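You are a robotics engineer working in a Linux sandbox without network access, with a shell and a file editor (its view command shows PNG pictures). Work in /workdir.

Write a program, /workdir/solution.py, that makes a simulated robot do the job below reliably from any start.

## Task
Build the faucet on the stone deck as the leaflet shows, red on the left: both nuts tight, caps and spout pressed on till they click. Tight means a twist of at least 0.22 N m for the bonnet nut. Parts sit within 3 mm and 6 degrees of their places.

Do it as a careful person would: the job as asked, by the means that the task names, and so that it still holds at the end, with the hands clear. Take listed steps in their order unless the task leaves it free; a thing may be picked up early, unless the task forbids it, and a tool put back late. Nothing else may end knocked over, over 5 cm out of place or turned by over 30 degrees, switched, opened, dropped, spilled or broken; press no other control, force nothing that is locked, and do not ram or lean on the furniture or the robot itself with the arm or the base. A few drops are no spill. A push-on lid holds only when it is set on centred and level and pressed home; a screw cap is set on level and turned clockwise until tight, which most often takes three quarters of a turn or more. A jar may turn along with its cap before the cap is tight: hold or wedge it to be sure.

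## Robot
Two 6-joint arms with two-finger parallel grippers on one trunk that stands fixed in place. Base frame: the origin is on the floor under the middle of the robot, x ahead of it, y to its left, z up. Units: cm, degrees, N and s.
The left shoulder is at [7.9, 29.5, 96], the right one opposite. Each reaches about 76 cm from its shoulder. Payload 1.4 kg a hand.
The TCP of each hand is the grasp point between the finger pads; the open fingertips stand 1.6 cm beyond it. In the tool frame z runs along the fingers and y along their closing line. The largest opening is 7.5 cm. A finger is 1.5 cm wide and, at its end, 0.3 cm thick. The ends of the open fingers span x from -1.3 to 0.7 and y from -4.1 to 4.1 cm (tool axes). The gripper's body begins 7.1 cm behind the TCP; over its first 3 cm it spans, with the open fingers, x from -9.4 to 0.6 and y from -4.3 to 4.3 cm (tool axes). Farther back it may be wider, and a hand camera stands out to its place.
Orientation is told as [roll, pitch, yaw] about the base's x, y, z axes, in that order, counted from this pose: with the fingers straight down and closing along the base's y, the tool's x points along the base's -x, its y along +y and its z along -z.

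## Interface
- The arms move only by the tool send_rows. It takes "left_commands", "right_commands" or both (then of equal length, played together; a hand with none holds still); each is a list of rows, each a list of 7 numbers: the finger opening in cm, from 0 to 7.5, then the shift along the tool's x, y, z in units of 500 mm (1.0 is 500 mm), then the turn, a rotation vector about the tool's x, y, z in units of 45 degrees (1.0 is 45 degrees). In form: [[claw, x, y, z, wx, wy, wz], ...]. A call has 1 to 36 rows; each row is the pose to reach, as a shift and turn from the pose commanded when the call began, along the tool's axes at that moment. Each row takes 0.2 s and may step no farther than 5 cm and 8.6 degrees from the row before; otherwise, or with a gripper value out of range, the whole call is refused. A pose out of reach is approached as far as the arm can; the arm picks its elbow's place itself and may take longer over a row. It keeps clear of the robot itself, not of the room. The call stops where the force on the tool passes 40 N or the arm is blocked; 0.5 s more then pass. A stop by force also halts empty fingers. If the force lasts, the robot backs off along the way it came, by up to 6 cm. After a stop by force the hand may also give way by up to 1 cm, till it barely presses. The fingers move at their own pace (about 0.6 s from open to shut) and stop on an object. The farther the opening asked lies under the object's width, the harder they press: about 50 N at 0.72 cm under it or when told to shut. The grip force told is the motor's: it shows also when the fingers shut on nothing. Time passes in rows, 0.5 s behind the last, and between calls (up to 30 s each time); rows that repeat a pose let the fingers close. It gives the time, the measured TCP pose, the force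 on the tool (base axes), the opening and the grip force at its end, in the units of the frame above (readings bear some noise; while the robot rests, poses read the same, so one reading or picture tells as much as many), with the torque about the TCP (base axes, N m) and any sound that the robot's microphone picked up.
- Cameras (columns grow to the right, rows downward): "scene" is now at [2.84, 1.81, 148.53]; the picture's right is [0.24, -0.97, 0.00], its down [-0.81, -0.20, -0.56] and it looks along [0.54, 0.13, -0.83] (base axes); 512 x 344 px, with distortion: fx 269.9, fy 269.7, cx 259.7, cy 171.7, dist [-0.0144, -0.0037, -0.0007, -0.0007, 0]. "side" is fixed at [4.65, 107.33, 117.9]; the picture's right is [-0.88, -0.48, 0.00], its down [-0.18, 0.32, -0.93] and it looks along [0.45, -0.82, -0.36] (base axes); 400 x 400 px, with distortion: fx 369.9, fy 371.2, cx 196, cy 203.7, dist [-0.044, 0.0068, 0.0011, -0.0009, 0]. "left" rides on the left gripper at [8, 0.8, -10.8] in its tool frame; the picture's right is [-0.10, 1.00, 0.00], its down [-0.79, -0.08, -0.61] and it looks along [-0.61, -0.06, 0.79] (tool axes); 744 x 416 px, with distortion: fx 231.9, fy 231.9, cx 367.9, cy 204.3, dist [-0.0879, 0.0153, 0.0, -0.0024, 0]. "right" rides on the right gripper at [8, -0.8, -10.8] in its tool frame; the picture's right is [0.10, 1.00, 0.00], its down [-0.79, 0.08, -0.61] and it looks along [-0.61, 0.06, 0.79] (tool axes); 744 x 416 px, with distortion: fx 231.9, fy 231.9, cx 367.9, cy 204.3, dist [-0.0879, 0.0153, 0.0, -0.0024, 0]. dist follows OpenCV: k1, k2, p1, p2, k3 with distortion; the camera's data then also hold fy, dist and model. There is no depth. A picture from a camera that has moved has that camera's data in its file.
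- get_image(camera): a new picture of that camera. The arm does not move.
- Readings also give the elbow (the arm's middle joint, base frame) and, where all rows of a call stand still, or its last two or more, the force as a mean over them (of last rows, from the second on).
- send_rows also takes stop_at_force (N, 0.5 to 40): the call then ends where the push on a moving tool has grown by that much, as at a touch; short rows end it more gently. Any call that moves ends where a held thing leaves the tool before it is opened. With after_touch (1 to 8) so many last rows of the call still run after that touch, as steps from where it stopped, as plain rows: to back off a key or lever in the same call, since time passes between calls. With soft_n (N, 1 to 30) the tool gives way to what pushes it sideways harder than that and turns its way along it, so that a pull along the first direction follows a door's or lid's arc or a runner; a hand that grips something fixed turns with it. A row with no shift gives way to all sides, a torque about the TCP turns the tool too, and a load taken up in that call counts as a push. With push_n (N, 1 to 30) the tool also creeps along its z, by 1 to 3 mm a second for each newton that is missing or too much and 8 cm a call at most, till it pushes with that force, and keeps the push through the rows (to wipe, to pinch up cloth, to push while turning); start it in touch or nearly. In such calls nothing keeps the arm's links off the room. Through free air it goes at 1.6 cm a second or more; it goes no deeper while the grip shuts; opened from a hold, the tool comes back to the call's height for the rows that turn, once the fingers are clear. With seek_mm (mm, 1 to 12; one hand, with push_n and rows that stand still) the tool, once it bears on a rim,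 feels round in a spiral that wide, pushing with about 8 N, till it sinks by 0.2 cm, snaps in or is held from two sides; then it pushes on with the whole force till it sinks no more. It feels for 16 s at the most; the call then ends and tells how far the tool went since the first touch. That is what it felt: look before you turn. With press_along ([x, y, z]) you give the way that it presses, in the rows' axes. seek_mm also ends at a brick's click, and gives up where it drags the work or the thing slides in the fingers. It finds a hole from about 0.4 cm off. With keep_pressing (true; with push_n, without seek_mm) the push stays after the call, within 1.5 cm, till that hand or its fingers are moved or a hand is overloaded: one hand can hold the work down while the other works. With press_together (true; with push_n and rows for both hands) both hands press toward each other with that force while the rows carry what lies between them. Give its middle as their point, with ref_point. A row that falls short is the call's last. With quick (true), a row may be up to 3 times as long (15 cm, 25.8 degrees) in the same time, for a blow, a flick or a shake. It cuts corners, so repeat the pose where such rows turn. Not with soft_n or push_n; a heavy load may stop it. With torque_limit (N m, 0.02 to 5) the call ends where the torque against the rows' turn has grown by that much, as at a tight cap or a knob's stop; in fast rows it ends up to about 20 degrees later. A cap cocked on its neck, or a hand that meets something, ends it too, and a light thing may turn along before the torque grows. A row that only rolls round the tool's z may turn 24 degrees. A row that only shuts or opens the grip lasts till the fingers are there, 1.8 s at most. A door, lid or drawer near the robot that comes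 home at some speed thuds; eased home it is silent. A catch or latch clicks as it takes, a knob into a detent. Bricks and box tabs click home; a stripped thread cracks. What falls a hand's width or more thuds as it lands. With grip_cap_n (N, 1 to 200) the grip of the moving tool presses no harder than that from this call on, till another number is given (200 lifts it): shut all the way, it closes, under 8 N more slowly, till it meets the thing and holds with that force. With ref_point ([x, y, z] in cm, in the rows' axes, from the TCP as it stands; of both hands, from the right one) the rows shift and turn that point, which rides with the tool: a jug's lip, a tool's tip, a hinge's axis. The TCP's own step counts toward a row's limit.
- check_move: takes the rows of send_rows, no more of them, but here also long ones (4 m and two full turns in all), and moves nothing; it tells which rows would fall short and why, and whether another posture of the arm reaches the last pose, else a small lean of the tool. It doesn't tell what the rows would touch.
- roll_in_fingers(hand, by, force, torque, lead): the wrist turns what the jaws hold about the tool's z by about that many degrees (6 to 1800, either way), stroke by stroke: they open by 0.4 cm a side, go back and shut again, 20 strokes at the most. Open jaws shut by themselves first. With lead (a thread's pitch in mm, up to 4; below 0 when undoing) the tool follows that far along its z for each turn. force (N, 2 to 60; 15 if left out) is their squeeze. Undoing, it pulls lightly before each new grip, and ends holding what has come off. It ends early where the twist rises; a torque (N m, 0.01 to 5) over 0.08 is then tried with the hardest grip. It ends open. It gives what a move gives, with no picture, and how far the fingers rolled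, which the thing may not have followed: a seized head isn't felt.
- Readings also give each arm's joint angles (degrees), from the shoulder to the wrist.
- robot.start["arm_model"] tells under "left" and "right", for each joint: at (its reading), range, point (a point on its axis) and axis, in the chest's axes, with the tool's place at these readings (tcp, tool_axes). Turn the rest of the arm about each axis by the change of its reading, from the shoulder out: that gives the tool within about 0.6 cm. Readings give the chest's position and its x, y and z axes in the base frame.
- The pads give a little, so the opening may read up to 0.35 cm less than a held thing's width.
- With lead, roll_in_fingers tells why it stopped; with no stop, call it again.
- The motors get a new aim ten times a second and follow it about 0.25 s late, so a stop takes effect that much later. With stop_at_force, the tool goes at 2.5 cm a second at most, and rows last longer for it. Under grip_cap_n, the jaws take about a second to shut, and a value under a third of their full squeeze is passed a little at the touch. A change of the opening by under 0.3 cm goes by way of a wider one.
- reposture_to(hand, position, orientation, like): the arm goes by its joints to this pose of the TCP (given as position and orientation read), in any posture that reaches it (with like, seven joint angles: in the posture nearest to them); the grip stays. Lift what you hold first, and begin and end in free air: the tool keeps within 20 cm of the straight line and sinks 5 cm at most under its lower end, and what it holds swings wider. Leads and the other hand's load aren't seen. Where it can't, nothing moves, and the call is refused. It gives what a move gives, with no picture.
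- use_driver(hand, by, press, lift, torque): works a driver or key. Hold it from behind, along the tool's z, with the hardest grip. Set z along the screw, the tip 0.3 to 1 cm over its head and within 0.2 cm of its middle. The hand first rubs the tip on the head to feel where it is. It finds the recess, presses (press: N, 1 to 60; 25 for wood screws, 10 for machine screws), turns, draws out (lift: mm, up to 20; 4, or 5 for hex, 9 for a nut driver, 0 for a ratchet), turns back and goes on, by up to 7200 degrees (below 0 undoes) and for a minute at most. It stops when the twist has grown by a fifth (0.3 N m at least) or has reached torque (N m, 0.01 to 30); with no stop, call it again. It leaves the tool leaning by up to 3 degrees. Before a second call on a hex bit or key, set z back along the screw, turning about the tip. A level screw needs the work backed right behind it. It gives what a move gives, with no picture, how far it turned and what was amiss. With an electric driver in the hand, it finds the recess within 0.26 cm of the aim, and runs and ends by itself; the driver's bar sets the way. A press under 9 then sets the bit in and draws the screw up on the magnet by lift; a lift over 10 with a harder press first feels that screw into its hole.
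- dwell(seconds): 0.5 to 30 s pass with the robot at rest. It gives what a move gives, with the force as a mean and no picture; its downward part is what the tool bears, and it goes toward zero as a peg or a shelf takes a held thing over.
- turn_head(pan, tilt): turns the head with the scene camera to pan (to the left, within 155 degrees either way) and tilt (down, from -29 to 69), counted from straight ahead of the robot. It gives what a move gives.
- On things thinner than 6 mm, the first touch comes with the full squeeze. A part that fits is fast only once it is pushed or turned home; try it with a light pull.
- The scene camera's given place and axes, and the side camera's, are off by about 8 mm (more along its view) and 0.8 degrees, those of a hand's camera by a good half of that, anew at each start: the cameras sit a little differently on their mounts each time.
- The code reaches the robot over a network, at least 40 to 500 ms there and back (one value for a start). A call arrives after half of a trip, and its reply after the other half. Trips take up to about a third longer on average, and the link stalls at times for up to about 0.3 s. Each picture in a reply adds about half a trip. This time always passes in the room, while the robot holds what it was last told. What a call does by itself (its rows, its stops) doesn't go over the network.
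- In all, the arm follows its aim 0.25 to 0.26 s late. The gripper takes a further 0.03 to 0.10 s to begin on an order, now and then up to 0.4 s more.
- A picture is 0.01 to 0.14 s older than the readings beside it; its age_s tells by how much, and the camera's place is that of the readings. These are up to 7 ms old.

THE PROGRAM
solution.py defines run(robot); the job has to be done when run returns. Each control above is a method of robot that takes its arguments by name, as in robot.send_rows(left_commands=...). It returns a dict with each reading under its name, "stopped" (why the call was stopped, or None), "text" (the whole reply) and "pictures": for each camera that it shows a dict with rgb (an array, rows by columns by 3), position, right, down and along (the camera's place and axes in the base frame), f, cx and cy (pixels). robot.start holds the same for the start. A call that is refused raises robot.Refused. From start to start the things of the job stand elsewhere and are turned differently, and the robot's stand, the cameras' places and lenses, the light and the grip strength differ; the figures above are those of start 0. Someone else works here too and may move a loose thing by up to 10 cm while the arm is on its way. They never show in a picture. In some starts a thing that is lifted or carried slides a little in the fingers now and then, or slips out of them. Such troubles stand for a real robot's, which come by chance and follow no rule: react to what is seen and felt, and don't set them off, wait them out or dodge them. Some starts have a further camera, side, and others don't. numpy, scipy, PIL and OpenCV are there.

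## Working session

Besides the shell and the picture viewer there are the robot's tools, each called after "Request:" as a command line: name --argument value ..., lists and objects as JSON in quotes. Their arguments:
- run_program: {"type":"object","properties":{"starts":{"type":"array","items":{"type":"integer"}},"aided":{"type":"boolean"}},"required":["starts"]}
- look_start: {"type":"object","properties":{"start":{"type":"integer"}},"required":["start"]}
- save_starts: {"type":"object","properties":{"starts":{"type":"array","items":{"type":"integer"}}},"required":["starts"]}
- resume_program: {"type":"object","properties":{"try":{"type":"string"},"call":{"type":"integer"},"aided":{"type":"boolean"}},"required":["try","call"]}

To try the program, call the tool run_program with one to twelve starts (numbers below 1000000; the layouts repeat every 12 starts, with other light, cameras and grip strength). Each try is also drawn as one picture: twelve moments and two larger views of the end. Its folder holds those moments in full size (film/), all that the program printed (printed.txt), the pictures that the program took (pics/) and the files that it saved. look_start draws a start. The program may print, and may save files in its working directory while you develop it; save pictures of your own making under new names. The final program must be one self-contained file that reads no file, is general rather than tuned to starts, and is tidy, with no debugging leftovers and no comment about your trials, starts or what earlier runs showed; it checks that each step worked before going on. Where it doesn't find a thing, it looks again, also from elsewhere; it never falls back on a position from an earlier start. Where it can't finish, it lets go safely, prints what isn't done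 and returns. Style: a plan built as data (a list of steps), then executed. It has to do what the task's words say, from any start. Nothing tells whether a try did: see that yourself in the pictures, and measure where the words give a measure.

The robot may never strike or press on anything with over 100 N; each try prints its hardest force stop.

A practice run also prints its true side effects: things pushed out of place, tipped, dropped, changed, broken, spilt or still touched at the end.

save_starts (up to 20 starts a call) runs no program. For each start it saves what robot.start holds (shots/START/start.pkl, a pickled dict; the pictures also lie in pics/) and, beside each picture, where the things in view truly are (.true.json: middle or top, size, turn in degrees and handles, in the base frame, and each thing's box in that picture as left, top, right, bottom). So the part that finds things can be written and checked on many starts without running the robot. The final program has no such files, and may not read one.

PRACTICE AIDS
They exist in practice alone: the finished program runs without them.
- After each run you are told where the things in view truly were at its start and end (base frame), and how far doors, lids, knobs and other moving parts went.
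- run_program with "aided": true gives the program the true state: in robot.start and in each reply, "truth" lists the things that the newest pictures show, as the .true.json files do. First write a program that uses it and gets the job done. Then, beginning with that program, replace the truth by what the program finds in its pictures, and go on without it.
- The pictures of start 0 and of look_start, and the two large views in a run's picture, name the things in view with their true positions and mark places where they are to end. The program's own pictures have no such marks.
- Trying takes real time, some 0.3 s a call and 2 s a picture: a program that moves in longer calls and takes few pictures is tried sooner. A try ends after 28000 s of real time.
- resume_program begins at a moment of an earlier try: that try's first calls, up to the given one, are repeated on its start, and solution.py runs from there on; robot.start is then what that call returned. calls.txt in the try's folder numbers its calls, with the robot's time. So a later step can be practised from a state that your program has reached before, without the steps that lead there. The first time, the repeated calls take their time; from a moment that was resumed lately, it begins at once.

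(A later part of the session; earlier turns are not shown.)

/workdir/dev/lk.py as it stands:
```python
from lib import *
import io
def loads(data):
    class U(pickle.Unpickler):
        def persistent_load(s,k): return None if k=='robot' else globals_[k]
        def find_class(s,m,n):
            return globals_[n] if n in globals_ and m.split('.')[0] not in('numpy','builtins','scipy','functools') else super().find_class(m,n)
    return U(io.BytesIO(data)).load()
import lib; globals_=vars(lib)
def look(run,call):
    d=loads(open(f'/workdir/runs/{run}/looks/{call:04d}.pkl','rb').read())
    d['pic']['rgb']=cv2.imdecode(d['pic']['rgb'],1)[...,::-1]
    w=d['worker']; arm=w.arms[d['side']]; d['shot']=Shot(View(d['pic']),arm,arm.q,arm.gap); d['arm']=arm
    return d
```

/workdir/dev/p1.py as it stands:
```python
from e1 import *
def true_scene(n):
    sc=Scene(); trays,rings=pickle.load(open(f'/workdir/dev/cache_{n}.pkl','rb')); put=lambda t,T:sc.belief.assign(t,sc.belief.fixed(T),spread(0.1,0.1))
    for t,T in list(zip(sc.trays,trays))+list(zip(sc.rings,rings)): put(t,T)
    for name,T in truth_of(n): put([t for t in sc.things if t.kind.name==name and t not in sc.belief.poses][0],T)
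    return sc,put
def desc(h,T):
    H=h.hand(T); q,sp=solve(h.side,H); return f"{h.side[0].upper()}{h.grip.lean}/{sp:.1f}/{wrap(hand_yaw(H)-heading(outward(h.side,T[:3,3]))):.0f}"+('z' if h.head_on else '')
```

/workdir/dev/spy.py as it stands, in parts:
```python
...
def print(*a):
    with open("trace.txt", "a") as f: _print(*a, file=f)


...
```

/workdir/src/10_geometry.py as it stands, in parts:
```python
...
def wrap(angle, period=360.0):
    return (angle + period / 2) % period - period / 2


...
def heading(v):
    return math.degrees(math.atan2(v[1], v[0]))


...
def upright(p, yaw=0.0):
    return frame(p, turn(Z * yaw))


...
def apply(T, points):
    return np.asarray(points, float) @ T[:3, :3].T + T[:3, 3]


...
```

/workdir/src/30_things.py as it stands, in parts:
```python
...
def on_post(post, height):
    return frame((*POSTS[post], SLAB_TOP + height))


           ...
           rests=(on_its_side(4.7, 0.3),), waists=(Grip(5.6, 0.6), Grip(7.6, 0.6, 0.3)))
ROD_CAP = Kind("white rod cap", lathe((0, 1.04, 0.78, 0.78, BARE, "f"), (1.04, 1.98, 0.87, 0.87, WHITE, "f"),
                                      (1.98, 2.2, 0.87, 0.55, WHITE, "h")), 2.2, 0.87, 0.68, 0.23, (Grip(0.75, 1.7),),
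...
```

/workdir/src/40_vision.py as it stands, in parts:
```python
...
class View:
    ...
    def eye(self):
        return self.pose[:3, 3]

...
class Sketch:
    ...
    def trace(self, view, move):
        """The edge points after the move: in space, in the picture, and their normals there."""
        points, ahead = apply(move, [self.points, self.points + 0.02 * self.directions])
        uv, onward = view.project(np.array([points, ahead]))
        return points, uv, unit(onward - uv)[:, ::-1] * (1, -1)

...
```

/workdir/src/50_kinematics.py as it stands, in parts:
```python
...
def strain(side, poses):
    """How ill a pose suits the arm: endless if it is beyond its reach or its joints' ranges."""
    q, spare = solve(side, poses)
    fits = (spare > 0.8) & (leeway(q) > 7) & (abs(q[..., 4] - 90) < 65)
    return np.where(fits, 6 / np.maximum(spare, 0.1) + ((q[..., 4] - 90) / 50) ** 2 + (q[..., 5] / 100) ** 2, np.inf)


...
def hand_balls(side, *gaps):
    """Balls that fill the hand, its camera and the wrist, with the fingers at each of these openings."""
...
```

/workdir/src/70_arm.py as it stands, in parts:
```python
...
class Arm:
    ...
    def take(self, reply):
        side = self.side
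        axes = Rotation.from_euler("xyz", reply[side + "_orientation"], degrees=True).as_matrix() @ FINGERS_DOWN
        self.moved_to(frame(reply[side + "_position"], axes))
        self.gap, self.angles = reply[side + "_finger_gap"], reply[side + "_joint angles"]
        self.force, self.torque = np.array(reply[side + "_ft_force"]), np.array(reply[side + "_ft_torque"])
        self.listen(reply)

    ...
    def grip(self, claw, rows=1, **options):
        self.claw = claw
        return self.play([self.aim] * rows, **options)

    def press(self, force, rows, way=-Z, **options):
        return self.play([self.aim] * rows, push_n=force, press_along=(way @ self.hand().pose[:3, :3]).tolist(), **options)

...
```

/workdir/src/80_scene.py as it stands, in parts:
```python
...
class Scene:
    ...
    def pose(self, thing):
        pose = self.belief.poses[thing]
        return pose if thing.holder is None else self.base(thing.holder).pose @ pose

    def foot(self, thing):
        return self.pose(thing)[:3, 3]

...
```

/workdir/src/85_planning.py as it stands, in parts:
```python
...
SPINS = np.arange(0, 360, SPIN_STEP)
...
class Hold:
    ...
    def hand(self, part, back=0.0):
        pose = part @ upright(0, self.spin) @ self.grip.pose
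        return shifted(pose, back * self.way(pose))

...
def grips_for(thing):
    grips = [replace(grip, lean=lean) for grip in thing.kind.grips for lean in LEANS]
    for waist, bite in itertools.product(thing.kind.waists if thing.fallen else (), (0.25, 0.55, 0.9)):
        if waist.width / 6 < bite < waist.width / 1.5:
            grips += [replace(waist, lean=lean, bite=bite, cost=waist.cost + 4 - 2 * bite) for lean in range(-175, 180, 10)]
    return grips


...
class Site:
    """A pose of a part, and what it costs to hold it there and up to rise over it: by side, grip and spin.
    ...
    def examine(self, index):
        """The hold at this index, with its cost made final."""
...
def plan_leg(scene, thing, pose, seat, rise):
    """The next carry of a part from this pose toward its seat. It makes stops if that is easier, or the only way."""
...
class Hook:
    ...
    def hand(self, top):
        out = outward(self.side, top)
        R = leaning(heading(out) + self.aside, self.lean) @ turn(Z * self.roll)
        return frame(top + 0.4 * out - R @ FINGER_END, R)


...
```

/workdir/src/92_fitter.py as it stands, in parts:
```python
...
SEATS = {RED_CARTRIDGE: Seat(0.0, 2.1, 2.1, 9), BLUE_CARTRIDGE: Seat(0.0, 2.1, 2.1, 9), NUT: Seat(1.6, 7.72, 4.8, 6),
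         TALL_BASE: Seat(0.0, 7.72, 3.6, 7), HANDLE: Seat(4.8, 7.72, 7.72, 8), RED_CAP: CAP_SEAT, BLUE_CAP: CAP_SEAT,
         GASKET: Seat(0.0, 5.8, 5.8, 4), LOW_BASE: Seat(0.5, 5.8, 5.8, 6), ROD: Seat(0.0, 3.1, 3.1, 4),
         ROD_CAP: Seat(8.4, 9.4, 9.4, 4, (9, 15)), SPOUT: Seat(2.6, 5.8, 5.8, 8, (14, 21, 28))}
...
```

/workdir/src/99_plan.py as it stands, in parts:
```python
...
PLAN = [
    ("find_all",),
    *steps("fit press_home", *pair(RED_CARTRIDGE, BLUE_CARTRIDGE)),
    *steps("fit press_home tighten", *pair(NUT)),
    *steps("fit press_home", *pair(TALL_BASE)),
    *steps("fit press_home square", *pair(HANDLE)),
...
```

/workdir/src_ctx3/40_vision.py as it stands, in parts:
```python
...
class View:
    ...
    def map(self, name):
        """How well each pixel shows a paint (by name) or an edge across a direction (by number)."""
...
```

```bash
cd /workdir && head -30 src/10_geometry.py
cp -r src src_ctx8 && cat > dev/k1.py <<'E'
from p1 import *
from scipy.spatial.distance import cdist
def holds_at(site, count=500):
    costs = site.costs.copy()
    indices = [np.unravel_index(i, costs.shape) for i in np.argsort(costs, axis=None)[:count]]
    found = [(site.examine(i), site.costs[i]) for i in indices if np.isfinite(costs[i])]
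    return [(h, c) for h, c in found if np.isfinite(c)]
def swept(hold):
    balls = hand_balls(hold.side, hold.grip.width, hold.grip.opening)
    return np.array([np.c_[apply(hold.hand(np.eye(4), back), balls[:, :3]), balls[:, 3]] for back in (0, 2.5, 6)])
def gap(a, b):
    a, b = a.reshape(-1, 4), b.reshape(-1, 4)
    return (cdist(a[:, :3], b[:, :3]) - a[:, 3:] - b[:, 3]).min()
AIR = np.array([upright((x, y, 88), yaw) for x in (34, 40, 46) for y in (-8, 0, 8) for yaw in SPINS[::2]])
for n in map(int, sys.argv[1:]):
    t0 = time.process_time()
    sc, put = true_scene(n); th = sc.parts[-1]; deck = sc.pose(sc.deck)
    for t in sc.parts[:-1]: del sc.belief.poses[t]
    seats = {}
    free = list(sc.parts[:-1])
    for step in PLAN[1:33]:
        if step[0] == 'fit':
            t = next(t for t in free if t.kind is step[1]); free.remove(t); t.on_stand = False; put(t, deck @ on_post(step[2], SEATS[t.kind].height))
    seat = deck @ on_post('shank', 2.6); leg = plan_leg(sc, th, sc.pose(th), seat, 4.2)
    print(n, sc.foot(th)[:2].round(), round(heading(sc.pose(th)[:3, 0])), '->', seat[:2, 3].round(), round(heading(seat[:3, 0])), f'direct {leg.cost:.1f} tip {leg.take.grip.tip}', desc(leg.take, sc.pose(th)), desc(leg.put, seat), 'swivel', wrap(leg.put.spin - leg.take.spin))
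    grips = [g for g in grips_for(th) if g.tip < 10]
    source, target = Site(sc, th, grips_for(th), sc.pose(th), True), Site(sc, th, grips, seat, True, 4.2)
    A, B = holds_at(source, 900), holds_at(target, 900)
    SA, SB = {id(h): swept(h) for h, _ in A}, {id(h): swept(h) for h, _ in B}
    TA, TB = ({id(h): strain(h.side, AIR @ h.hand(np.eye(4))) for h, _ in H} for H in (A, B))
    pairs = sorted(((ca + 1.3 * cb + (TA[id(a)] + TB[id(b)]).min() / 2, a, b) for a, ca in A for b, cb in B if a.side != b.side and abs(a.grip.tip - b.grip.tip) > 3), key=lambda p: p[0])
    best = {}
    for k, (c, a, b) in enumerate(pairs[:1500]):
        if not np.isfinite(c): break
        g = min(gap(SA[id(a)][0], SB[id(b)]), gap(SA[id(a)], SB[id(b)][0]))
        for lim in (1, 1.5, 2, 2.5, 3):
            if g > lim and lim not in best: best[lim] = (k, c, a, b, g)
    print('   ', len(A), len(B), len(pairs), f'{time.process_time() - t0:.0f}s')
    for lim, (k, c, a, b, g) in sorted(best.items()):
        M = AIR[(TA[id(a)] + TB[id(b)]).argmin()]
        print(f'    >{lim} #{k} cost {c:.1f} gap {g:.1f} give {a.grip.tip} spin {a.spin}', desc(a, sc.pose(th)), desc(a, M), f'take {b.grip.tip} spin {b.spin}', desc(b, M), desc(b, seat), M[:2, 3])
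E
cd dev && nproc && free -g | head -2 && (for a in "0 1 2" "3 4 5" "6 7 8" "9 10 11"; do OMP_NUM_THREADS=1 python3 k1.py $a > /tmp/k1_${a// /}.txt 2>&1 & done; wait; cat /tmp/k1_012.txt /tmp/k1_345.txt /tmp/k1_678.txt /tmp/k1_91011.txt)
```

```text
import contextlib
import itertools
import math
import re
from dataclasses import dataclass, replace
from functools import cached_property, lru_cache

import cv2
import numpy as np
from scipy.spatial import ConvexHull
from scipy.spatial.transform import Rotation

cv2.setNumThreads(1)

# ----------------------------------------------------------------------------------------------
# Geometry. Lengths are in cm, angles in degrees, poses are 4 x 4 matrices.
# ----------------------------------------------------------------------------------------------

X, Y, Z = np.eye(3)


def dot(a, b):
    return np.einsum("...i,...i", a, b)


def cross(a, b):
    return a[..., [1, 2, 0]] * b[..., [2, 0, 1]] - a[..., [2, 0, 1]] * b[..., [1, 2, 0]]


def norm(v):
2
               total        used        free      shared  buff/cache   available
Mem:               3           0           3           0           0           3
0 [ 61. -12.] 0 -> [56. 27.] -1 direct 8.4 tip 10.6 L78/3.9/37 L78/26.6/2 swivel 0.0
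    23 10 37 11s
1 [ 66. -22.] 0 -> [61. 15.] -1 direct 13.4 tip 10.6 R78/16.9/-8 R78/6.2/-10 swivel 30.0
    17 13 68 9s
2 [ 61. -22.] 0 -> [54. 16.] 0 direct 10.0 tip 10.6 R78/21.8/-8 R78/4.2/-44 swivel 0.0
    20 17 84 13s
3 [ 61. -12.] 0 -> [54. 26.] 0 direct 8.4 tip 10.6 L78/3.9/37 L78/28.3/5 swivel 0.0
    23 13 77 12s
4 [ 61. -22.] 0 -> [55. 17.] 3 direct 10.2 tip 10.6 R78/21.8/-8 R78/3.7/-41 swivel 0.0
    20 18 103 14s
5 [ 62. -16.] -1 -> [51. 26.] -120 direct 17.0 tip 10.6 R78/19.6/-15 R78/5.6/-6 swivel 165.0
    22 59 894 17s
6 [ 57. -32.] -1 -> [53.  8.] -2 direct 7.1 tip 8.8 R56/20.4/1 R56/4.1/-41 swivel 0.0
    22 23 134 17s
7 [ 61. -25.] 2 -> [55. 13.] -2 direct 9.2 tip 10.6 R78/23.0/-3 R78/5.6/-43 swivel 0.0
    21 17 88 15s
8 [ 59. -27.] -2 -> [53. 10.] -4 direct 8.4 tip 10.6 R71/22.9/-5 R71/6.4/-45 swivel 0.0
    22 21 113 14s
9 [ 74. -32.] 1 -> [65.  7.] 5 direct 8.7 tip 10.6 R78/10.1/2 R78/5.2/-27 swivel 0.0
    9 9 45 5s
10 [ 56. -22.] 0 -> [52. 18.] 5 direct 9.1 tip 10.6 R78/26.7/-9 R78/5.6/-41 swivel 0.0
    23 20 144 17s
11 [ 66. -22.] 0 -> [56. 15.] -3 direct 11.7 tip 10.6 R78/16.9/-8 R78/2.9/-45 swivel 0.0
    17 17 68 11s
```

```bash
cd /workdir/dev && cat >> k1.py <<'E'
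    if 1:
        print('  A', ' '.join(f'{h.grip.tip}/{h.spin:.0f}/{desc(h, sc.pose(th))}:{c:.1f}' for h, c in A))
        print('  B', ' '.join(f'{h.grip.tip}/{h.spin:.0f}/{desc(h, seat)}:{c:.1f}' for h, c in B))
        gs = [(min(gap(SA[id(a)][0], SB[id(b)]), gap(SA[id(a)], SB[id(b)][0])), c) for c, a, b in pairs[:200]]
        print('  ', np.round(sorted(gs)[-5:], 1).tolist())
E
OMP_NUM_THREADS=1 python3 k1.py 2 9
```

```text
2 [ 61. -22.] 0 -> [54. 16.] 0 direct 10.0 tip 10.6 R78/21.8/-8 R78/4.2/-44 swivel 0.0
    20 17 84 13s
  A 8.8/0/R45/11.1/-8:1.8 8.8/0/R41/9.4/-8:1.8 8.8/0/R49/12.6/-8:1.9 8.8/0/R52/13.8/-8:1.9 8.8/0/R36/7.3/-8:1.9 8.8/0/R56/15.2/-8:2.2 8.8/0/R60/16.6/-8:3.1 8.8/0/R30/4.8/-8:2.4 10.6/0/R45/11.5/-8:3.3 10.6/0/R41/9.9/-8:3.2 10.6/0/R49/13.1/-8:3.3 10.6/0/R52/14.3/-8:3.4 10.6/0/R36/7.7/-8:3.3 10.6/0/R56/15.8/-8:3.4 10.6/0/R60/17.2/-8:3.5 10.6/0/R65/18.8/-8:3.6 10.6/0/R30/5.2/-8:3.6 10.6/0/R71/20.4/-8:3.8 10.6/0/R78/21.8/-8:4.1 4.2/75/R65/3.9/67z:7.7
  B 8.8/0/L45/13.1/16:1.9 8.8/0/L41/11.4/16:1.9 8.8/0/L49/14.8/16:1.9 8.8/0/L52/16.0/16:2.0 8.8/0/L36/9.3/16:1.9 8.8/0/L56/17.7/16:2.3 8.8/0/L60/19.3/16:3.2 8.8/0/L30/6.8/16:2.3 4.2/52/R78/10.1/9z:4.3 4.2/60/R71/8.0/16z:5.2 4.2/68/R71/7.1/24z:3.8 4.2/308/L78/22.3/-36z:4.9 4.2/300/L71/18.7/-44z:5.8 4.2/75/R71/5.8/31z:4.8 4.2/292/L71/16.2/-51z:4.5 4.2/75/R65/4.3/31z:6.4 4.2/285/L65/11.6/-59z:6.5
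   [[-0.3, 8.7], [-0.2, 10.0], [0.1, 10.1], [0.2, 9.2], [0.5, 10.4]]
9 [ 74. -32.] 1 -> [65.  7.] 5 direct 8.7 tip 10.6 R78/10.1/2 R78/5.2/-27 swivel 0.0
    9 9 45 4s
  A 8.8/0/R60/4.9/2:4.0 8.8/0/R56/3.6/2:3.6 10.6/0/R65/7.2/2:4.1 10.6/0/R71/8.7/2:4.2 10.6/0/R60/5.6/2:4.2 10.6/0/R78/10.1/2:4.3 8.8/0/R52/2.2/2:4.5 10.6/0/R56/4.3/2:4.5 10.6/0/R52/2.8/2:5.3
  B 4.2/308/L78/11.1/-26z:4.7 4.2/300/L71/8.3/-33z:5.7 4.2/52/R78/5.2/26z:5.3 4.2/292/L71/6.6/-41z:4.5 8.8/0/L60/5.3/27:4.6 8.8/0/L56/3.9/27:4.6 4.2/285/L71/4.5/-48z:6.0 4.2/60/R71/2.5/33z:8.1 4.2/285/L65/3.0/-48z:8.2
   [[-0.7, 12.3], [-0.7, 12.6], [-0.7, 12.2], [-0.7, 12.4], [-0.7, 13.3]]
```

View /workdir/start0/pics/000_scene.png

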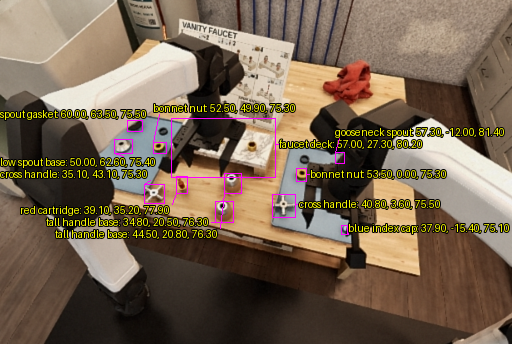

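```bash
cd /workdir/runs && for s in 3 1 11; do echo "=== $s"; awk '/^STEP 33/{p=1} /^STEP 36/{p=0} p' 021_start$s/trace.txt | grep -v "crept\|approach\|shut gap" | sed 's/ [a-z]*:[TF][.0-9/]* / /g; s/ [a-z]*:[TF][.0-9/]* / /g' | cut -c1-170 | head -24; done; cd ../dev; head -20 g3.py
```

```text
=== 3
STEP 33 fit spout shank call 669 t 1450.5 cpu 127
    look[674]  err [-0.35 -0.21 -0.  ] tilt 0/0 yawerr -1
    look[676] err [-0.35 -0.19 -0.  ] tilt 0/0 yawerr -1
    look[683] err [-0.26  0.04  0.36] tilt 2/4 yawerr 1 deckpos [  2.7 -37.9] foot -3.8 yaw -1
  insert left lean 71 tip 10.6 off 5 spare 26.7
    look[687] err [-0.41  0.17 -0.05] tilt 1/4 yawerr 0 deckpos [-5.5  0. ] foot 8.3 yaw 0
    look[689] err [-0.34 -0.03 -0.09] tilt 0/4 yawerr -0 deckpos [-5.6  0.1] foot 6.1 yaw 0
    look[693] err [-0.31  0.07 -0.05] tilt 0/4 yawerr 0 deckpos [-4.2  0. ] foot 6.4 yaw 0
    press[695] 8  F [-2.3  0.3  5.8] gap 2.16 foot [ 1.08 -0.26  5.42]
    [696] the left tool went since the first touch: [-0.1, -0.04, -0.14]
    press[696] 8 {'seek_mm': 4} F [-3.3  1.7  8.9] gap 2.16 foot [ 2.45 -0.42  5.45]
fit spout shank: the spout does not go on
  insert left lean 71 tip 10.6 off 5 spare 26.7
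    look[700] err [ 0.66  0.04 -0.73] tilt 13/3 yawerr 1 deckpos [-6.3  0.1] foot 7.7 yaw -1
    look[702] err [ 0.62 -0.01 -0.88] tilt 14/4 yawerr 1 deckpos [-6.6  0.3] foot 5.8 yaw -1
    look[707] err [ 0.56 -0.09 -0.88] tilt 14/4 yawerr 1 deckpos [-5.2  0.1] foot 6.0 yaw -1
    press[712] 8  F [-9.2  1.2  8. ] gap 2.16 foot [-0.92  0.02  5.63]
    [713] the left tool went since the first touch: [-1.25, -0.24, -3.18] | stopped in row 5 (left hand): the force on the tool passed its limit at 44 N (the readings are
    press[713] 8 {'seek_mm': 4} F [-12.1   0.1   8.3] gap 2.16 foot [-1.67  0.05  2.49]
    press[714] 14  F [-21.4   1.   14.7] gap 2.16 foot [-1.66  0.04  2.39]
    press[715] 21  F [-27.2   0.6  27.2] gap 2.16 foot [-1.76  0.07  1.76]
    [716] stopped in row 3 (left hand): the force on the tool passed its limit at 47 N (the readings are from after the stop); the commanded pose is now the measured one
    press[716] 28  F [-22.3  -0.8  14.4] gap 2.16 foot [-1.56  0.07  2.39]
    press[717] 1  F [-5.4  0.1  7.7] gap 2.16 foot [-1.68  0.09  2.54]
=== 1
STEP 33 fit spout shank call 757 t 1480.8 cpu 209
    look[762] err [ 0.28  0.05 -0.14] tilt 0/0 yawerr 0
    look[764] err [ 0.09  0.33 -0.06] tilt 0/1 yawerr 3
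    look[772] err [0.1  0.25 0.37] tilt 3/3 yawerr -1 deckpos [  0.44 -36.5 ] foot -4.0 yaw 3
  insert right lean 71 tip 10.6 off -2 spare 4.1
    look[776] err [-0.23  0.05  0.57] tilt 4/4 yawerr -1 deckpos [-4.85 -3.19] foot 7.1 yaw 39
    look[778] err [-0.14  0.02  0.52] tilt 2/2 yawerr -1 deckpos [-4.45 -2.88] foot 5.8 yaw 39
    look[782] err [-0.15 -0.04  0.49] tilt 3/3 yawerr -1 deckpos [-3.86 -2.27] foot 5.5 yaw 39
    press[784] 8  F [3.5 3.7 5.3] gap 2.15 foot [0.4  1.1  5.76]
    [785] the right tool went since the first touch: [-0.04, -0.04, -1.06] | stopped in row 5 (right hand): it sank and bears again, or is held from two sides; the comman
    press[785] 8 {'seek_mm': 4} F [-1.9 -1.7  2.3] gap 2.15 foot [0.63 1.28 4.91]
    look[789] err [0.46 0.55 0.76] tilt 3/3 yawerr -1 deckpos [-4.25 -2.97] foot 2.2 yaw 42
STEP 34 square spout shank call 789 t 1536.1 cpu 212
    look[795] ch:T.24/.24 lb:T.39 err [0.46 0.55 0.76] tilt 3/3 yawerr -1 deckpos [-4.25 -2.97] foot 2.2 yaw 42
    look[797] err [0.46 0.55 0.76] tilt 3/3 yawerr -1 deckpos [-4.25 -2.97] foot 2.2 yaw 42
    [804] heard: snap
    swung to -41 of -41 F [-12.8  -6.4  -0.9] T [ 0.61 -0.5   0.6 ] gap 2.11
    look[808] err [ 0.19  0.14 -0.1 ] tilt 0/2 yawerr -3 deckpos [-5.09 -0.59] foot 2.7 yaw 8
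    look[812] err [ 0.09  0.18 -0.19] tilt 0/1 yawerr -3 deckpos [-5.09 -0.59] foot 2.7 yaw 8
    look[814] err [ 0.09  0.22 -0.2 ] tilt 0/1 yawerr -4 deckpos [-5.09 -0.59] foot 2.7 yaw 8
    [820] stopped in row 4 (left hand): the torque grew by the amount asked; the commanded pose is now the measured one
    swung to -0 of -5 F [ 1.3 -1.6  0.7] T [0.25 0.14 0.27] gap 2.18
    look[824] err [ 0.1   0.37 -0.05] tilt 0/1 yawerr -5 deckpos [-5.09 -0.59] foot 2.7 yaw 8
    look[827] err [ 0.16  0.37 -0.01] tilt 0/1 yawerr -4 deckpos [-5.09 -0.59] foot 2.7 yaw 8
=== 11
STEP 33 fit spout shank call 745 t 1633.4 cpu 427
    look[750] err [-0.1  -0.03 -0.11] tilt 0/1 yawerr 0
    look[752] err [-0.13 -0.03 -0.08] tilt 0/1 yawerr -0
    look[760] err [-0.    0.02  0.28] tilt 2/2 yawerr 1 deckpos [  6.65 -37.1 ] foot -4.0 yaw 2
  insert right lean 71 tip 10.6 off -8 spare 7.3
    look[764] err [-0.07 -0.37  0.34] tilt 3/4 yawerr 0 deckpos [-4.76 -2.85] foot 7.6 yaw 37
    look[766] err [-0.06 -0.37  0.22] tilt 3/3 yawerr 0 deckpos [-4.66 -2.75] foot 5.8 yaw 37
    look[773] err [-0.14 -0.36  0.42] tilt 3/3 yawerr 0 deckpos [-4.09 -2.12] foot 4.8 yaw 37
    press[778] 8  F [-1.4 -1.3  5.8] gap 2.13 foot [-0.08  0.9   5.54]
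    [779] the right tool went since the first touch: [-0.01, 0.08, -1.2] | stopped in row 5 (right hand): it sank and bears again, or is held from two sides; the commande
    press[779] 8 {'seek_mm': 4} F [-1.5 -0.7  1.9] gap 2.13 foot [0.34 1.25 4.59]
    look[783] err [ 0.38  0.22 -0.15] tilt 3/2 yawerr 1 deckpos [-4.26 -2.83] foot 2.3 yaw 40
STEP 34 square spout shank call 783 t 1697.2 cpu 430
    look[787] wrc:T.21 err [ 0.24  0.05 -0.31] tilt 3/1 yawerr 1 deckpos [-4.26 -2.83] foot 2.3 yaw 40
    look[789] err [ 0.24  0.04 -0.25] tilt 3/1 yawerr 1 deckpos [-4.26 -2.83] foot 2.3 yaw 40
    [795] heard: snap | stopped in row 10 (left hand): the torque grew by the amount asked; the commanded pose is now the measured one
    swung to -26 of -41 F [-7.7  4.5 -2.3] T [ 0.01 -0.24 -0.16] gap 2.16
    look[799] err [-0.2   0.1  -0.17] tilt 0/1 yawerr -2 deckpos [-4.8  -1.32] foot 2.7 yaw 20
    look[802] wrc:T.27 err [-0.18  0.07 -0.09] tilt 0/1 yawerr -1 deckpos [-4.8  -1.32] foot 2.7 yaw 20
    look[804] err [-0.23  0.1  -0.09] tilt 0/1 yawerr -2 deckpos [-4.8  -1.32] foot 2.7 yaw 20
    [812] stopped in row 5 (left hand): the torque grew by the amount asked; the commanded pose is now the measured one
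    swung to -4 of -18 F [-7.4  2.9 -0.5] T [ 0.18 -0.19 -0.21] gap 2.16
    look[816] err [-0.26  0.16 -0.12] tilt 0/1 yawerr -2 deckpos [-4.8  -1.32] foot 2.7 yaw 20
    look[819] wrc:T.24 err [-0.25  0.14 -0.03] tilt 0/1 yawerr -2 deckpos [-4.8  -1.32] foot 2.7 yaw 20
from lk import *
def show(run,c,zoom=3,half=(62,60),dots=True):
    d=look(run,c); v=d['shot'].view; w=d['worker']; sc=w.scene
    things=sc.known(d['things']); main=things[-1]
    for t in things: sc.observe(d['shot'],t,upset=w.upset(t))
    sc.camera(d['shot']); P=[]
    for t in things[::-1]:
        T=sc.pose(t); P.append(pts(v,t.shape,T,sc.screens(d['shot'],T[:3,3],t)))
    u=v.project(apply(sc.pose(main),Z*main.kind.height*0.3))
    return overlay(v,P if dots else [],zoom,box=np.r_[u-half,u+half],label=f'{run[-2:]}:{c}')
if __name__=='__main__':
    ims=[show(f'{sys.argv[1]}_start{a.split(":")[0]}',int(a.split(':')[1])) for a in sys.argv[2:]]
    cv2.imwrite('/tmp/a.png',tile(ims,1500))
```

```bash
cd /workdir
cd runs && for s in 1 3 4 7 8 11 17 24; do echo "=== $s"; awk '/^STEP 31/{p=1} /^STEP 33/{p=0} p' 021_start$s/trace.txt | grep -E "insert|press\[|heard|approach|short|STEP 32|deckpos" | sed -E 's/ [a-z]+:[TF][.0-9/]*//g; s/ gap [0-9.]+//; s/white rod cap/wrc/; s/ +/ /g' | awk '/insert/{p=1} p' | cut -c1-130 | head -17; done
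```

```text
=== 1
 insert left lean 49 tip 0.75 off -1 spare 6.5
 look[720] err [ 0.14 0.05 -0.06] tilt 2/1 deckpos [ 3.9 -0.03] foot 13.2
 look[722] err [0.13 0.06 0.05] tilt 2/2 deckpos [3.6 0.16] foot 10.4
 look[728] err [ 0.1 0. -0.01] tilt 2/2 deckpos [3.8 0.17] foot 9.4
 press[731] 4 F [-3.1 0. 8.4] foot [ 4.38 -0.15 8.32]
 press[732] 9 F [-0.6 0.1 11.9] foot [ 4.44 -0.16 8.06]
 press[733] 15 F [-6.9 1.8 15. ] foot [ 4.48 -0.21 7.87]
 press[734] 1 F [-0.1 -0.1 8.2] foot [ 4.34 -0.22 8.14]
 look[738] err [ 0.19 -0. 0.03] tilt 0/2 deckpos [ 3.8 -0.03] foot 8.4
STEP 32 press_home wrc guide call 738 t 1455.5 cpu 208
 approach wrc at [64.78 16.52 88.88] left lean 60 tip 0.75 off -1 spare 10.2
 look[741] err [ 0.19 -0.01 0.02] tilt 0/2 deckpos [ 3.8 -0.03] foot 8.4
 look[743] err [ 0.21 -0.02 0.01] tilt 0/3 deckpos [ 3.8 -0.03] foot 8.4
 press[750] 4 F [-3.1 0.9 8.3] foot 
 press[751] 9 F [-4. 1.5 11.2] foot 
 press[752] 15 F [-10.7 2.2 16.6] foot 
 [753] heard: snap
=== 3
 insert left lean 41 tip 0.75 off 4 spare 10.7
 look[635] err [ 0.52 -0.05 -0.27] tilt 12/14 deckpos [ 4. -0.2] foot 13.1
 look[637] err [ 0.42 0.06 -0.14] tilt 5/3 deckpos [3.3 0.1] foot 10.4
 look[643] err [ 0.42 0.02 -0.14] tilt 5/3 deckpos [3.7 0.1] foot 9.6
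 press[646] 4 F [-1.1 -0.1 6.9] foot [ 4.5 -0.11 8.22]
 press[647] 9 F [ 0.3 0.3 10.6] foot [ 4.66 -0.2 7.97]
 press[648] 15 F [-5.2 0.2 16.9] foot [ 4.75 -0.26 7.8 ]
 press[649] 1 F [0.2 0.9 7.2] foot [ 4.55 -0.13 8.06]
 look[653] err [ 0.18 -0.05 -0. ] tilt 0/2 deckpos [3.8 0. ] foot 8.4
STEP 32 press_home wrc guide call 653 t 1425.1 cpu 125
 approach wrc at [57.97 25.84 88.87] left lean 49 tip 0.75 off -2 spare 13.6
 look[656] err [ 0.18 -0.06 -0.01] tilt 0/2 deckpos [3.8 0. ] foot 8.4
 look[658] err [ 0.19 -0.07 -0.02] tilt 0/3 deckpos [3.8 0. ] foot 8.4
 [663] heard: snap
 press[664] 4 F [-0.4 1.4 5.5] foot 
 press[665] 1 F [-3.1 0.8 3.4] foot 
 look[669] err [ 0.2 -0.01 0.05] tilt 0/2 deckpos [3.8 0. ] foot 8.4
=== 4
 insert left lean 52 tip 0.75 off 2 spare 12.3
 look[600] err [0.23 0.1 0.03] tilt 1/2 deckpos [ 3.88 -0.5 ] foot 13.1
 look[602] err [0.29 0.04 0.04] tilt 1/2 deckpos [ 3.6 -0.09] foot 10.9
 look[609] err [ 0.16 0.01 -0.03] tilt 1/3 deckpos [ 3.8 -0.1] foot 9.5
 press[611] 4 F [-3.4 1.2 7. ] foot [ 4.47 -0.04 8.32]
 press[612] 9 F [-3.7 0.7 10.9] foot [4.57 0.02 8.02]
 press[613] 15 F [-11.9 2. 18.5] foot [4.7 0.01 7.82]
 press[614] 1 F [-0.1 0.5 5.8] foot [4.52 0.08 8.12]
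 look[618] err [0.16 0.05 0.02] tilt 0/3 deckpos [ 3.9 -0.1] foot 8.4
STEP 32 press_home wrc guide call 618 t 1214.4 cpu 166
 approach wrc at [60.09 19.18 88.81] left lean 56 tip 0.75 off 2 spare 13.3
 look[621] err [ 0.13 0.07 -0. ] tilt 0/3 deckpos [ 3.9 -0.1] foot 8.4
 look[623] err [ 0.13 0.06 -0.01] tilt 0/3 deckpos [ 3.9 -0.1] foot 8.4
 press[631] 4 F [-1.9 1.6 6.4] foot 
 [632] heard: snap
 press[632] 9 F [-3.6 1.1 11. ] foot 
 press[633] 1 F [-0.9 0.5 8.3] foot 
=== 7
 insert left lean 49 tip 0.75 off 0 spare 10.3
 look[559] err [0.02 0.11 0.04] tilt 5/2 deckpos [ 4.02 -0.36] foot 13.2
 look[561] err [0.03 0.05 0.15] tilt 5/3 deckpos [3.6 0.13] foot 10.3
 look[566] err [0.13 0.07 0.01] tilt 5/3 deckpos [3.8 0.03] foot 9.7
 press[569] 4 F [-5.2 1.7 5.9] foot [ 4.42 -0.14 8.4 ]
 press[570] 9 F [-1.5 0.4 11.6] foot [ 4.5 -0.16 8.09]
 press[571] 15 F [-8.9 2. 16.5] foot [ 4.56 -0.2 7.91]
 press[572] 1 F [-2.6 0.3 7.9] foot [ 4.37 -0.09 8.15]
 look[576] err [ 0.36 -0.04 0.07] tilt 2/1 deckpos [3.5 0.02] foot 8.4
STEP 32 press_home wrc guide call 576 t 1115.9 cpu 102
 approach wrc at [59.16 12.31 88.85] left lean 56 tip 0.75 off 2 spare 13.2
 look[579] err [ 0.27 -0.06 -0.06] tilt 2/1 deckpos [3.5 0.02] foot 8.4
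 look[581] err [ 0.21 -0.04 -0.04] tilt 2/1 deckpos [3.5 0.02] foot 8.4
 press[587] 4 F [-1.1 0.8 6.8] foot 
 press[588] 9 F [-3.5 2.1 10.2] foot 
 press[589] 15 F [-10.4 4.1 18.6] foot 
 press[590] 1 F [-1.8 1.2 8.5] foot 
=== 8
 insert right lean 52 tip 0.75 off 4 spare 4.1
 look[584] err [ 0.23 0.19 -0.2 ] tilt 1/0 deckpos [ 3.72 -0.14] foot 13.6
 look[586] err [ 0.08 0.04 -0.01] tilt 1/1 deckpos [ 3.73 -0.24] foot 11.1
 look[590] err [ 0.06 -0.01 0. ] tilt 1/1 deckpos [ 3.91 -0.03] foot 9.6
 [592] heard: snap
 press[592] 4 F [-2.9 -1.1 7.1] foot [4.21 0.18 8.13]
 press[593] 1 F [-0.5 -0.2 8.5] foot [4.14 0.18 8.13]
 look[597] err [0.07 0.08 0.03] tilt 0/1 deckpos [ 3.81 -0.03] foot 8.4
STEP 32 press_home wrc guide call 597 t 1143.4 cpu 135
=== 11
 insert left lean 49 tip 0.75 off 5 spare 10.6
 look[695] err [0.05 0.1 0.03] tilt 2/1 deckpos [ 3.94 -0.59] foot 13.3
 look[697] err [ 0.1 0.08 -0.1 ] tilt 2/2 deckpos [ 3.61 -0.11] foot 10.9
 look[701] err [ 0.08 0.06 -0.05] tilt 2/2 deckpos [3.91 0. ] foot 9.7
 press[703] 4 F [-7.1 2.4 5.5] foot [4.38 0.01 8.37]
 press[704] 9 F [-2.4 1.1 12. ] foot [ 4.5 -0.02 8.08]
 press[705] 15 F [-8.2 2. 18.2] foot [ 4.55 -0.04 7.85]
 press[706] 1 F [-1. 0.8 7.3] foot [4.38 0.02 8.15]
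 look[710] err [0.08 0.08 0.04] tilt 0/3 deckpos [ 3.91 -0.1 ] foot 8.4
STEP 32 press_home wrc guide call 710 t 1583.0 cpu 424
 approach wrc at [59.94 16.35 88.91] left lean 56 tip 0.75 off -1 spare 12.8
 look[713] err [0.06 0.08 0.03] tilt 0/3 deckpos [ 3.91 -0.1 ] foot 8.4
 look[715] err [0.05 0.07 0.03] tilt 0/3 deckpos [ 3.91 -0.1 ] foot 8.4
 press[721] 4 F [-3. 0.2 6.9] foot 
 press[722] 9 F [-3.7 1.2 12.1] foot 
 press[723] 15 F [-9.7 3.8 17.3] foot 
 press[724] 1 F [ 0.3 -0.7 8.2] foot 
=== 17
 insert left lean 30 tip 0.75 off 4 spare 12.4
 look[617] err [ 0.14 0.04 -0.01] tilt 1/0 deckpos [3.79 0.23] foot 13.1
 look[619] err [ 0.18 0.02 -0.06] tilt 1/1 deckpos [ 3.91 -0.17] foot 10.9
 look[623] err [ 0.1 0.03 -0.03] tilt 1/1 deckpos [3.84 0.14] foot 9.8
 [626] heard: snap
 press[626] 4 F [-5.3 1.5 2.6] foot [3.63 0.36 8.39]
 press[627] 1 F [-4.3 1. 1.4] foot [3.63 0.35 8.42]
 look[631] err [0.13 0.04 0.1 ] tilt 0/0 deckpos [ 3.86 -0.08] foot 8.4
STEP 32 press_home wrc guide call 631 t 1153.2 cpu 113
=== 24
 insert left lean 52 tip 0.75 off 1 spare 13.3
 look[593] err [-0.04 0.05 0.09] tilt 2/0 deckpos [ 4.01 -0.43] foot 13.4
 look[595] err [ 0.04 -0.03 0.02] tilt 1/2 deckpos [3.5 0.06] foot 10.8
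 look[600] err [-0.02 -0.07 -0. ] tilt 1/2 deckpos [3.8 0.07] foot 9.6
 press[602] 4 F [-4.4 1.6 5.6] foot [ 4.33 -0.1 8.34]
 press[603] 9 F [-3.8 1.9 11. ] foot [ 4.42 -0.1 8.06]
 press[604] 15 F [-9.4 2.1 17.9] foot [ 4.54 -0.09 7.86]
 press[605] 1 F [-0.9 0.1 8.2] foot [ 4.34 -0.03 8.13]
 look[609] err [ 0.24 0.04 -0.02] tilt 0/2 deckpos [ 3.7 -0.04] foot 8.4
STEP 32 press_home wrc guide call 609 t 1185.7 cpu 102
 approach wrc at [60.49 29.32 88.78] left lean 52 tip 0.75 off 1 spare 12.6
 look[612] err [ 0.22 0.05 -0.01] tilt 0/2 deckpos [ 3.7 -0.04] foot 8.4
 look[614] err [ 0.22 0.05 -0.01] tilt 0/3 deckpos [ 3.7 -0.04] foot 8.4
 press[620] 4 F [-3. 0.1 5. ] foot 
 press[621] 9 F [-3.3 0.5 13.1] foot 
 press[622] 15 F [-8.8 1.3 17.3] foot 
 press[623] 1 F [-0.2 -0.6 6.9] foot 
```

```bash
cd /workdir/runs && grep -h -B3 "fell short" 021_start*/trace.txt | sed -E 's/ [a-z]+:[TF][.0-9/]*//g; s/ +/ /g' | cut -c1-150 | head -70; cat ../dev/g1.py
```

```text
 press[467] 10 F [-5.1 -0.5 10.1] gap 2.0 foot [0.17 9.69 6.91]
 press[468] 16 F [-3.7 -2.2 11.5] gap 2.0 foot [0.53 9.48 6.08]
 press[469] 1 F [-0.8 -1.1 9.2] gap 2.0 foot [0.5 9.5 6.12]
fit red index cap hot: the left hand fell short
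--
 press[536] 16 F [-4.6 0.7 17.6] gap 2.26 foot [ 0.92 10.82 6.28]
 press[537] 1 F [1.7 0.2 6.8] gap 2.26 foot [ 0.83 10.74 6.61]
 [538] heard: thud
press_home red index cap hot: the left hand fell short
--
 look[312] err [-0.02 0.13 0. ] tilt 0/1
 crept in 3, miss [-0.03 0.03 0. ]
 press[316] 2 F [-7.3 2.6 5. ] gap 0.0 foot 
fit tall base cold: the left hand fell short
--
 look[327] err [ 0.07 -0.06 -0.02] tilt 0/0
 crept in 3, miss [-0.06 -0. -0.11]
 press[331] 2 F [-9.9 -0.2 5.8] gap 0.0 foot 
fit tall base cold: the left hand fell short
--
 look[343] err [-0.03 0.11 0.02] tilt 0/0
 crept in 4, miss [-0.05 0.03 -0. ]
 press[348] 2 F [-10.6 -0.3 6.3] gap 0.0 foot 
fit tall base cold: the left hand fell short
--
 look[565] err [-0.21 0.07 -0.01] tilt 0/1
 crept in 4, miss [ 0.04 -0.02 0.07]
 press[570] 2 F [-11.2 -3.6 6.7] gap 0.0 foot 
fit low base shank: the left hand fell short
--
 look[582] err [-0.11 0.35 0.07] tilt 0/1
 crept in 3, miss [0.07 0.07 0.14]
 press[586] 2 F [-13.2 -4.7 5.8] gap 0.0 foot 
fit low base shank: the left hand fell short
--
 press[588] 9 F [-3.5 2.1 10.2] gap 1.62 foot 
 press[589] 15 F [-10.4 4.1 18.6] gap 1.62 foot 
 press[590] 1 F [-1.8 1.2 8.5] gap 1.62 foot 
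press_home white rod cap guide: the left hand fell short
from lib import *
run,a,b=sys.argv[1],int(sys.argv[2]),int(sys.argv[3])
for m in pickle.load(open(f'../runs/{run}/moves.pkl','rb')):
    if a<=m['call']<=b:
        s=m['side']; qa,sa=solve(s,m['aim']); qr,sr=solve(s,m['read'])
        print(m['call'],s[0],m['n'],'aim',m['aim'][:3,3].round(1),'d',(m['read']-m['aim'])[:3,3].round(1),'q',qa.round(0),'dq',(qr-qa).round(1),f'sp {sa:.1f}/{sr:.1f}','F',m['F'],m['gap'],m['o'] or '', (m['stopped'] or '')[:50])
```

```bash
cd /workdir/dev && python3 g1.py 021_start7 586 596 | cut -c1-230; echo; python3 g1.py 021_start11 313 320 | cut -c1-230;  python3 g1.py 021_start11 360 368 | cut -c1-230; grep -A14 "STEP 13" ../runs/021_start11/trace.txt | cut -c1-200; grep "drag " ../runs/021_start11/trace.txt
```

```text
586 l 1 aim [59.2 12.9 91.2] d [-0.1 -0.1  0.1] q [19. 31. 97. -4. 95.  4.] dq [ 0.1 -0.2  0.   0.2 -0.4 -0.5] sp 13.1/13.1 F [ 1.8 -0.9  2.2] 1.62 {'grip_cap_n': 200.0} 
587 l 8 aim [59.2 12.9 91.2] d [ 0.5 -0.3 -0.1] q [19. 31. 97. -4. 95.  4.] dq [ 0.1  0.5  0.8 -3.2 -0.2 -0.5] sp 13.1/13.3 F [-1.1  0.8  6.8] 1.62 {'push_n': 4, 'press_along': [0.8193600169764454, -0.0035232544752022144, 0.573268
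588 l 6 aim [59.6 12.6 91.1] d [ 0.1  0.  -0.2] q [19. 32. 96. -3. 95.  4.] dq [-0.1 -0.6  3.9 -6.7 -0.2 -0.5] sp 12.6/13.8 F [-3.5  2.1 10.2] 1.62 {'push_n': 9, 'press_along': [0.959221715470589, 0.010803721537415725, 0.282448190
589 l 6 aim [59.8 12.6 90.9] d [ 0.  -0.  -0.3] q [19. 32. 95. -4. 95.  4.] dq [  0.1  -0.9   6.2 -10.3   0.1  -0.5] sp 12.6/14.4 F [-10.4   4.1  18.6] 1.62 {'push_n': 15, 'press_along': [0.9662737500447963, 0.012231132545198597, 
590 l 8 aim [59.8 12.6 90.6] d [-0.1  0.1  0.3] q [19. 33. 96. -4. 95.  4.] dq [-0.1 -1.6  4.8 -7.  -0.1 -0.5] sp 12.6/14.1 F [-1.8  1.2  8.5] 1.62 {'push_n': 1, 'press_along': [0.8670441178075133, -0.0014208406245109217, 0.498229
591 l 1 aim [59.7 12.7 90.9] d [-0.7  0.3 -1.2] q [19. 32. 96. -4. 95.  4.] dq [ 0.  -0.6  4.8 -5.4  0.1 -0.4] sp 12.7/14.2 F [-1.  -0.5  3. ] 3.52  
592 l 6 aim [59.6 12.7 92.9] d [-1.2  0.3 -2.1] q [19. 29. 98. -7. 95.  3.] dq [ 0.1 -0.1  4.9 -4.   0.1 -0. ] sp 13.5/15.0 F [ 6.6 -2.  -2.3] 3.52  the left hand fell short
594 l 9 aim [59.1 12.9 95.9] d [ 0.1 -0.   0.1] q [18. 29. 87. 12. 92.  2.] dq [ 0.1 -0.1  0.3 -0.7  0.6  0.6] sp 10.1/10.2 F [-4.5  1.  -2.4] 3.52  
596 l 5 aim [59.2 13.1 93.5] d [-0.2  0.1  0.1] q [18. 31. 89.  9. 92.  1.] dq [-0.  -0.3 -0.1  0.8  0.4  0.6] sp 10.7/10.7 F [-0.6 -1.   3.3] 3.52  

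313 l 2 aim [70.6 13.4 81.9] d [-0.2  0.1  0. ] q [ 9. 69. 48. 20. 82. 81.] dq [ 0.  -0.3 -0.1  1.   0.4 -0.6] sp 2.3/2.3 F [-13.1   2.2   1.8] 0.0  
314 l 2 aim [70.7 13.4 81.5] d [-0.2  0.1  0. ] q [ 9. 70. 48. 20. 82. 81.] dq [-0.  -0.4  0.2  0.7  0.3 -0.6] sp 2.3/2.3 F [-14.7   1.6   1.9] 0.0  
315 l 2 aim [70.7 13.3 81.1] d [-0.2  0.1  0. ] q [ 9. 70. 48. 19. 82. 81.] dq [ 0.  -0.3  0.2  0.6  0.3 -0.6] sp 2.3/2.3 F [-12.5   2.9   2.5] 0.0  
316 l 5 aim [70.7 13.3 81.1] d [ 0.2 -0.  -0.7] q [ 9. 70. 48. 19. 82. 81.] dq [ 0.   1.1 -0.2 -1.3  0.2 -0.5] sp 2.3/2.3 F [-7.3  2.6  5. ] 0.0 {'push_n': 2, 'press_along': [0.008835911367813892, 0.6360201502936202, 0.77162186016
317 l 32 aim [70.3 26.1 80.2] d [ 1.5 -1.  -0.2] q [-4. 68. 53. 18. 74. 71.] dq [ 0.3  2.4 -0.  -8.  -3.   1.7] sp 3.0/3.0 F [-2.3 -2.8  8.3] 0.0 {'push_n': 2, 'press_along': [0.0090205135688185, 0.6479377750425646, 0.761639855842
318 l 18 aim [71.8 25.1 83. ] d [-1.3  0.8 -2.5] q [-4. 67. 53. 14. 71. 73.] dq [-1.1 -1.1  8.8 -8.2 -1.3 -0.2] sp 3.0/4.4 F [ 0.6 -1.2 -3.6] 0.0  the left hand fell short
320 l 22 aim [60.4 17.8 94.7] d [ 0.1 -0.2 -0.2] q [13. 49. 45. 54. 91.  1.] dq [-0.   0.   0.6 -0.8 -0.4  0.6] sp 1.9/2.0 F [-2.8  0.6 -3.3] 7.51  
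361 l 2 aim [68.4 32.4 79.5] d [-0.2  0.1  0.2] q [-4. 63. 59. 15. 81. -9.] dq [ 0.  -0.5  0.1  0.9  0.6  0.6] sp 4.0/4.0 F [-5.2 -1.   2.6] 6.56  
362 l 2 aim [68.7 32.3 79. ] d [-0.2  0.1  0.1] q [-4. 64. 58. 15. 81. -9.] dq [-0.  -0.3 -0.1  0.8  0.5  0.5] sp 3.8/3.8 F [-12.4  -0.3   1.4] 6.56  
363 l 2 aim [68.6 32.3 78.7] d [-0.1  0.   0.3] q [-4. 64. 59. 15. 81. -9.] dq [ 0.1 -0.2 -0.5  1.2  0.6  0.5] sp 3.9/3.8 F [0.2 0.2 2.6] 6.56  
364 l 2 aim [68.5 32.3 78.4] d [-0.1  0.   0.2] q [-4. 64. 59. 14. 81. -9.] dq [ 0.1 -0.1 -0.5  1.   0.6  0.5] sp 4.0/3.9 F [-5.4  0.9  1.9] 6.56  
365 l 1 aim [68.5 32.3 78.4] d [-0.1 -0.   0. ] q [-4. 64. 59. 14. 81. -9.] dq [ 0.1 -0.  -0.3  0.6  0.5  0.5] sp 4.0/3.9 F [5.4 0.8 2.7] 4.59 {'grip_cap_n': 200.0} 
366 l 9 aim [68.4 32.3 82.4] d [-0.2  0.  -0.6] q [-4. 61. 57. 21. 82. -9.] dq [-0.   0.2  0.8 -0.6  0.   0. ] sp 3.6/3.7 F [ 2.1 -0.1 -4.2] 4.59  
368 l 13 aim [65.7 32.1 96.4] d [ 0.  -0.  -0.6] q [-4. 50. 45. 44. 82. -9.] dq [ 0.   0.3  0.5 -0.4  0.  -0.1] sp 1.9/1.9 F [ 0.   0.3 -3.5] 4.59  
STEP 13 fit tall base cold call 306 t 756.4 cpu 145
  drag tall base at [70.03 15.22 73.89] Hook(side='left', lean=40, roll=-90, aside=-7) [-1.04 12.5   0.  ]
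    look[310] d:T.38/.44 tb:T.76 err [-0.05  0.13  0.03] tilt 0/1
    look[312] tb:T.79 err [-0.02  0.13  0.  ] tilt 0/1
    crept in 3, miss [-0.03  0.03  0.  ]
    press[316] 2  F [-7.3  2.6  5. ] gap 0.0 foot 
fit tall base cold: the left hand fell short
  searched[318] tall base: truth [([56.4, 25.5, 82.9], 0), ([68.8, 25.4, 76.3], 0)] (array([67.59, 26.97, 73.77]), '', 'err [ 0.03 -0.02  0.04] tilt 0/0')
  drag tall base at [67.59 26.97 73.77] Hook(side='left', lean=40, roll=-90, aside=-7) [-1.12  4.49  0.  ]
    look[325] tb:T.80 err [ 0.06 -0.05 -0.  ] tilt 0/0
    look[327] tb:T.82 err [ 0.07 -0.06 -0.02] tilt 0/0
    crept in 3, miss [-0.06 -0.   -0.11]
    press[331] 2  F [-9.9 -0.2  5.8] gap 0.0 foot 
fit tall base cold: the left hand fell short
  searched[333] tall base: truth [([56.4, 25.5, 82.9], 0), ([68.8, 29.2, 76.3], 0)] (array([67.31, 30.81, 73.87]), '', 'err [-0.15  0.14  0.14] tilt 0/0')
  drag tall base at [70.03 15.22 73.89] Hook(side='left', lean=40, roll=-90, aside=-7) [-1.04 12.5   0.  ]
  drag tall base at [67.59 26.97 73.77] Hook(side='left', lean=40, roll=-90, aside=-7) [-1.12  4.49  0.  ]
  drag tall base at [67.31 30.81 73.87] Hook(side='left', lean=40, roll=-90, aside=7) [-1.16  3.47  0.  ]
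  drag low base at [74.91 53.35 73.69] Hook(side='left', lean=61, roll=-90, aside=14) [ -2.09 -11.49   0.  ]
  drag low base at [75.11 53.5  73.85] Hook(side='left', lean=61, roll=90, aside=-14) [-3.26 -5.43  0.  ]
```

```bash
cd /workdir/runs && python3 - <<'E'
import re,glob
import numpy as np
for f in sorted(glob.glob('021_start*/trace.txt')):
    L=[(int(m[1]),m[2],float(m[3]),float(m[4] or m[3])) for m in re.finditer(r'look\[(\d+)\] d:([TF])(\.\d+)(?:/(\.\d+))?',open(f).read())]
    a=np.array([l[2] for l in L])
    print(f[4:11],len(L),np.percentile(a,[10,50,90]).round(2),'F',sum(l[1]=='F' for l in L),'upsets',[(l[0],l[2],l[3]) for l in L if l[3]>max(l[2]+0.06,0.42)])
E
sed -n 1,210p ../src/40_vision.py | grep -n "def \|share" | head -40
```

```text
start1/ 76 [0.51 0.7  0.75] F 3 upsets [(192, 0.36, 0.51), (439, 0.27, 0.45)]
start11 74 [0.41 0.78 0.84] F 10 upsets []
start14 65 [0.61 0.81 0.85] F 3 upsets []
start17 65 [0.41 0.75 0.85] F 9 upsets []
start24 71 [0.45 0.8  0.85] F 2 upsets []
start3/ 69 [0.46 0.75 0.8 ] F 5 upsets []
start4/ 62 [0.51 0.76 0.82] F 5 upsets [(618, 0.39, 0.68)]
start7/ 68 [0.5  0.76 0.81] F 6 upsets []
start8/ 63 [0.66 0.77 0.82] F 2 upsets [(572, 0.53, 0.65)]
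7:def ramp(value, none, full):
25:def sample(image, uv, how=cv2.INTER_LINEAR):
33:    def __init__(self, picture):
42:    def halved(self):
49:    def eye(self):
52:    def project(self, points):
60:    def jacobian(self, points):
65:    def shows(self, points, margin=3):
69:    def exposed(self):
78:    def signal(self):
83:    def maps(self):
100:    def __init__(self, view, shape, others=Shape(), gap_px=3.0, heeded=PAINTS):
107:        self.share = shown[:count].sum() / max(own[:count].sum(), 1)
112:    def trace(self, view, move):
118:    def scores(self, view, move, reach):
143:    share: float = 0.0
146:def edge_offsets(view, uv, normals, reach):
161:def refine(view, sketch, start, guess, doubt, pivot, reaches):
177:def locate(view, shape, guess, doubt, pivot, others=Shape(), heeded=FAST_PAINTS):
209:            matches.append(Match(start, score - 0.002 * strayed @ sure @ strayed, cov, sketch.share))
```

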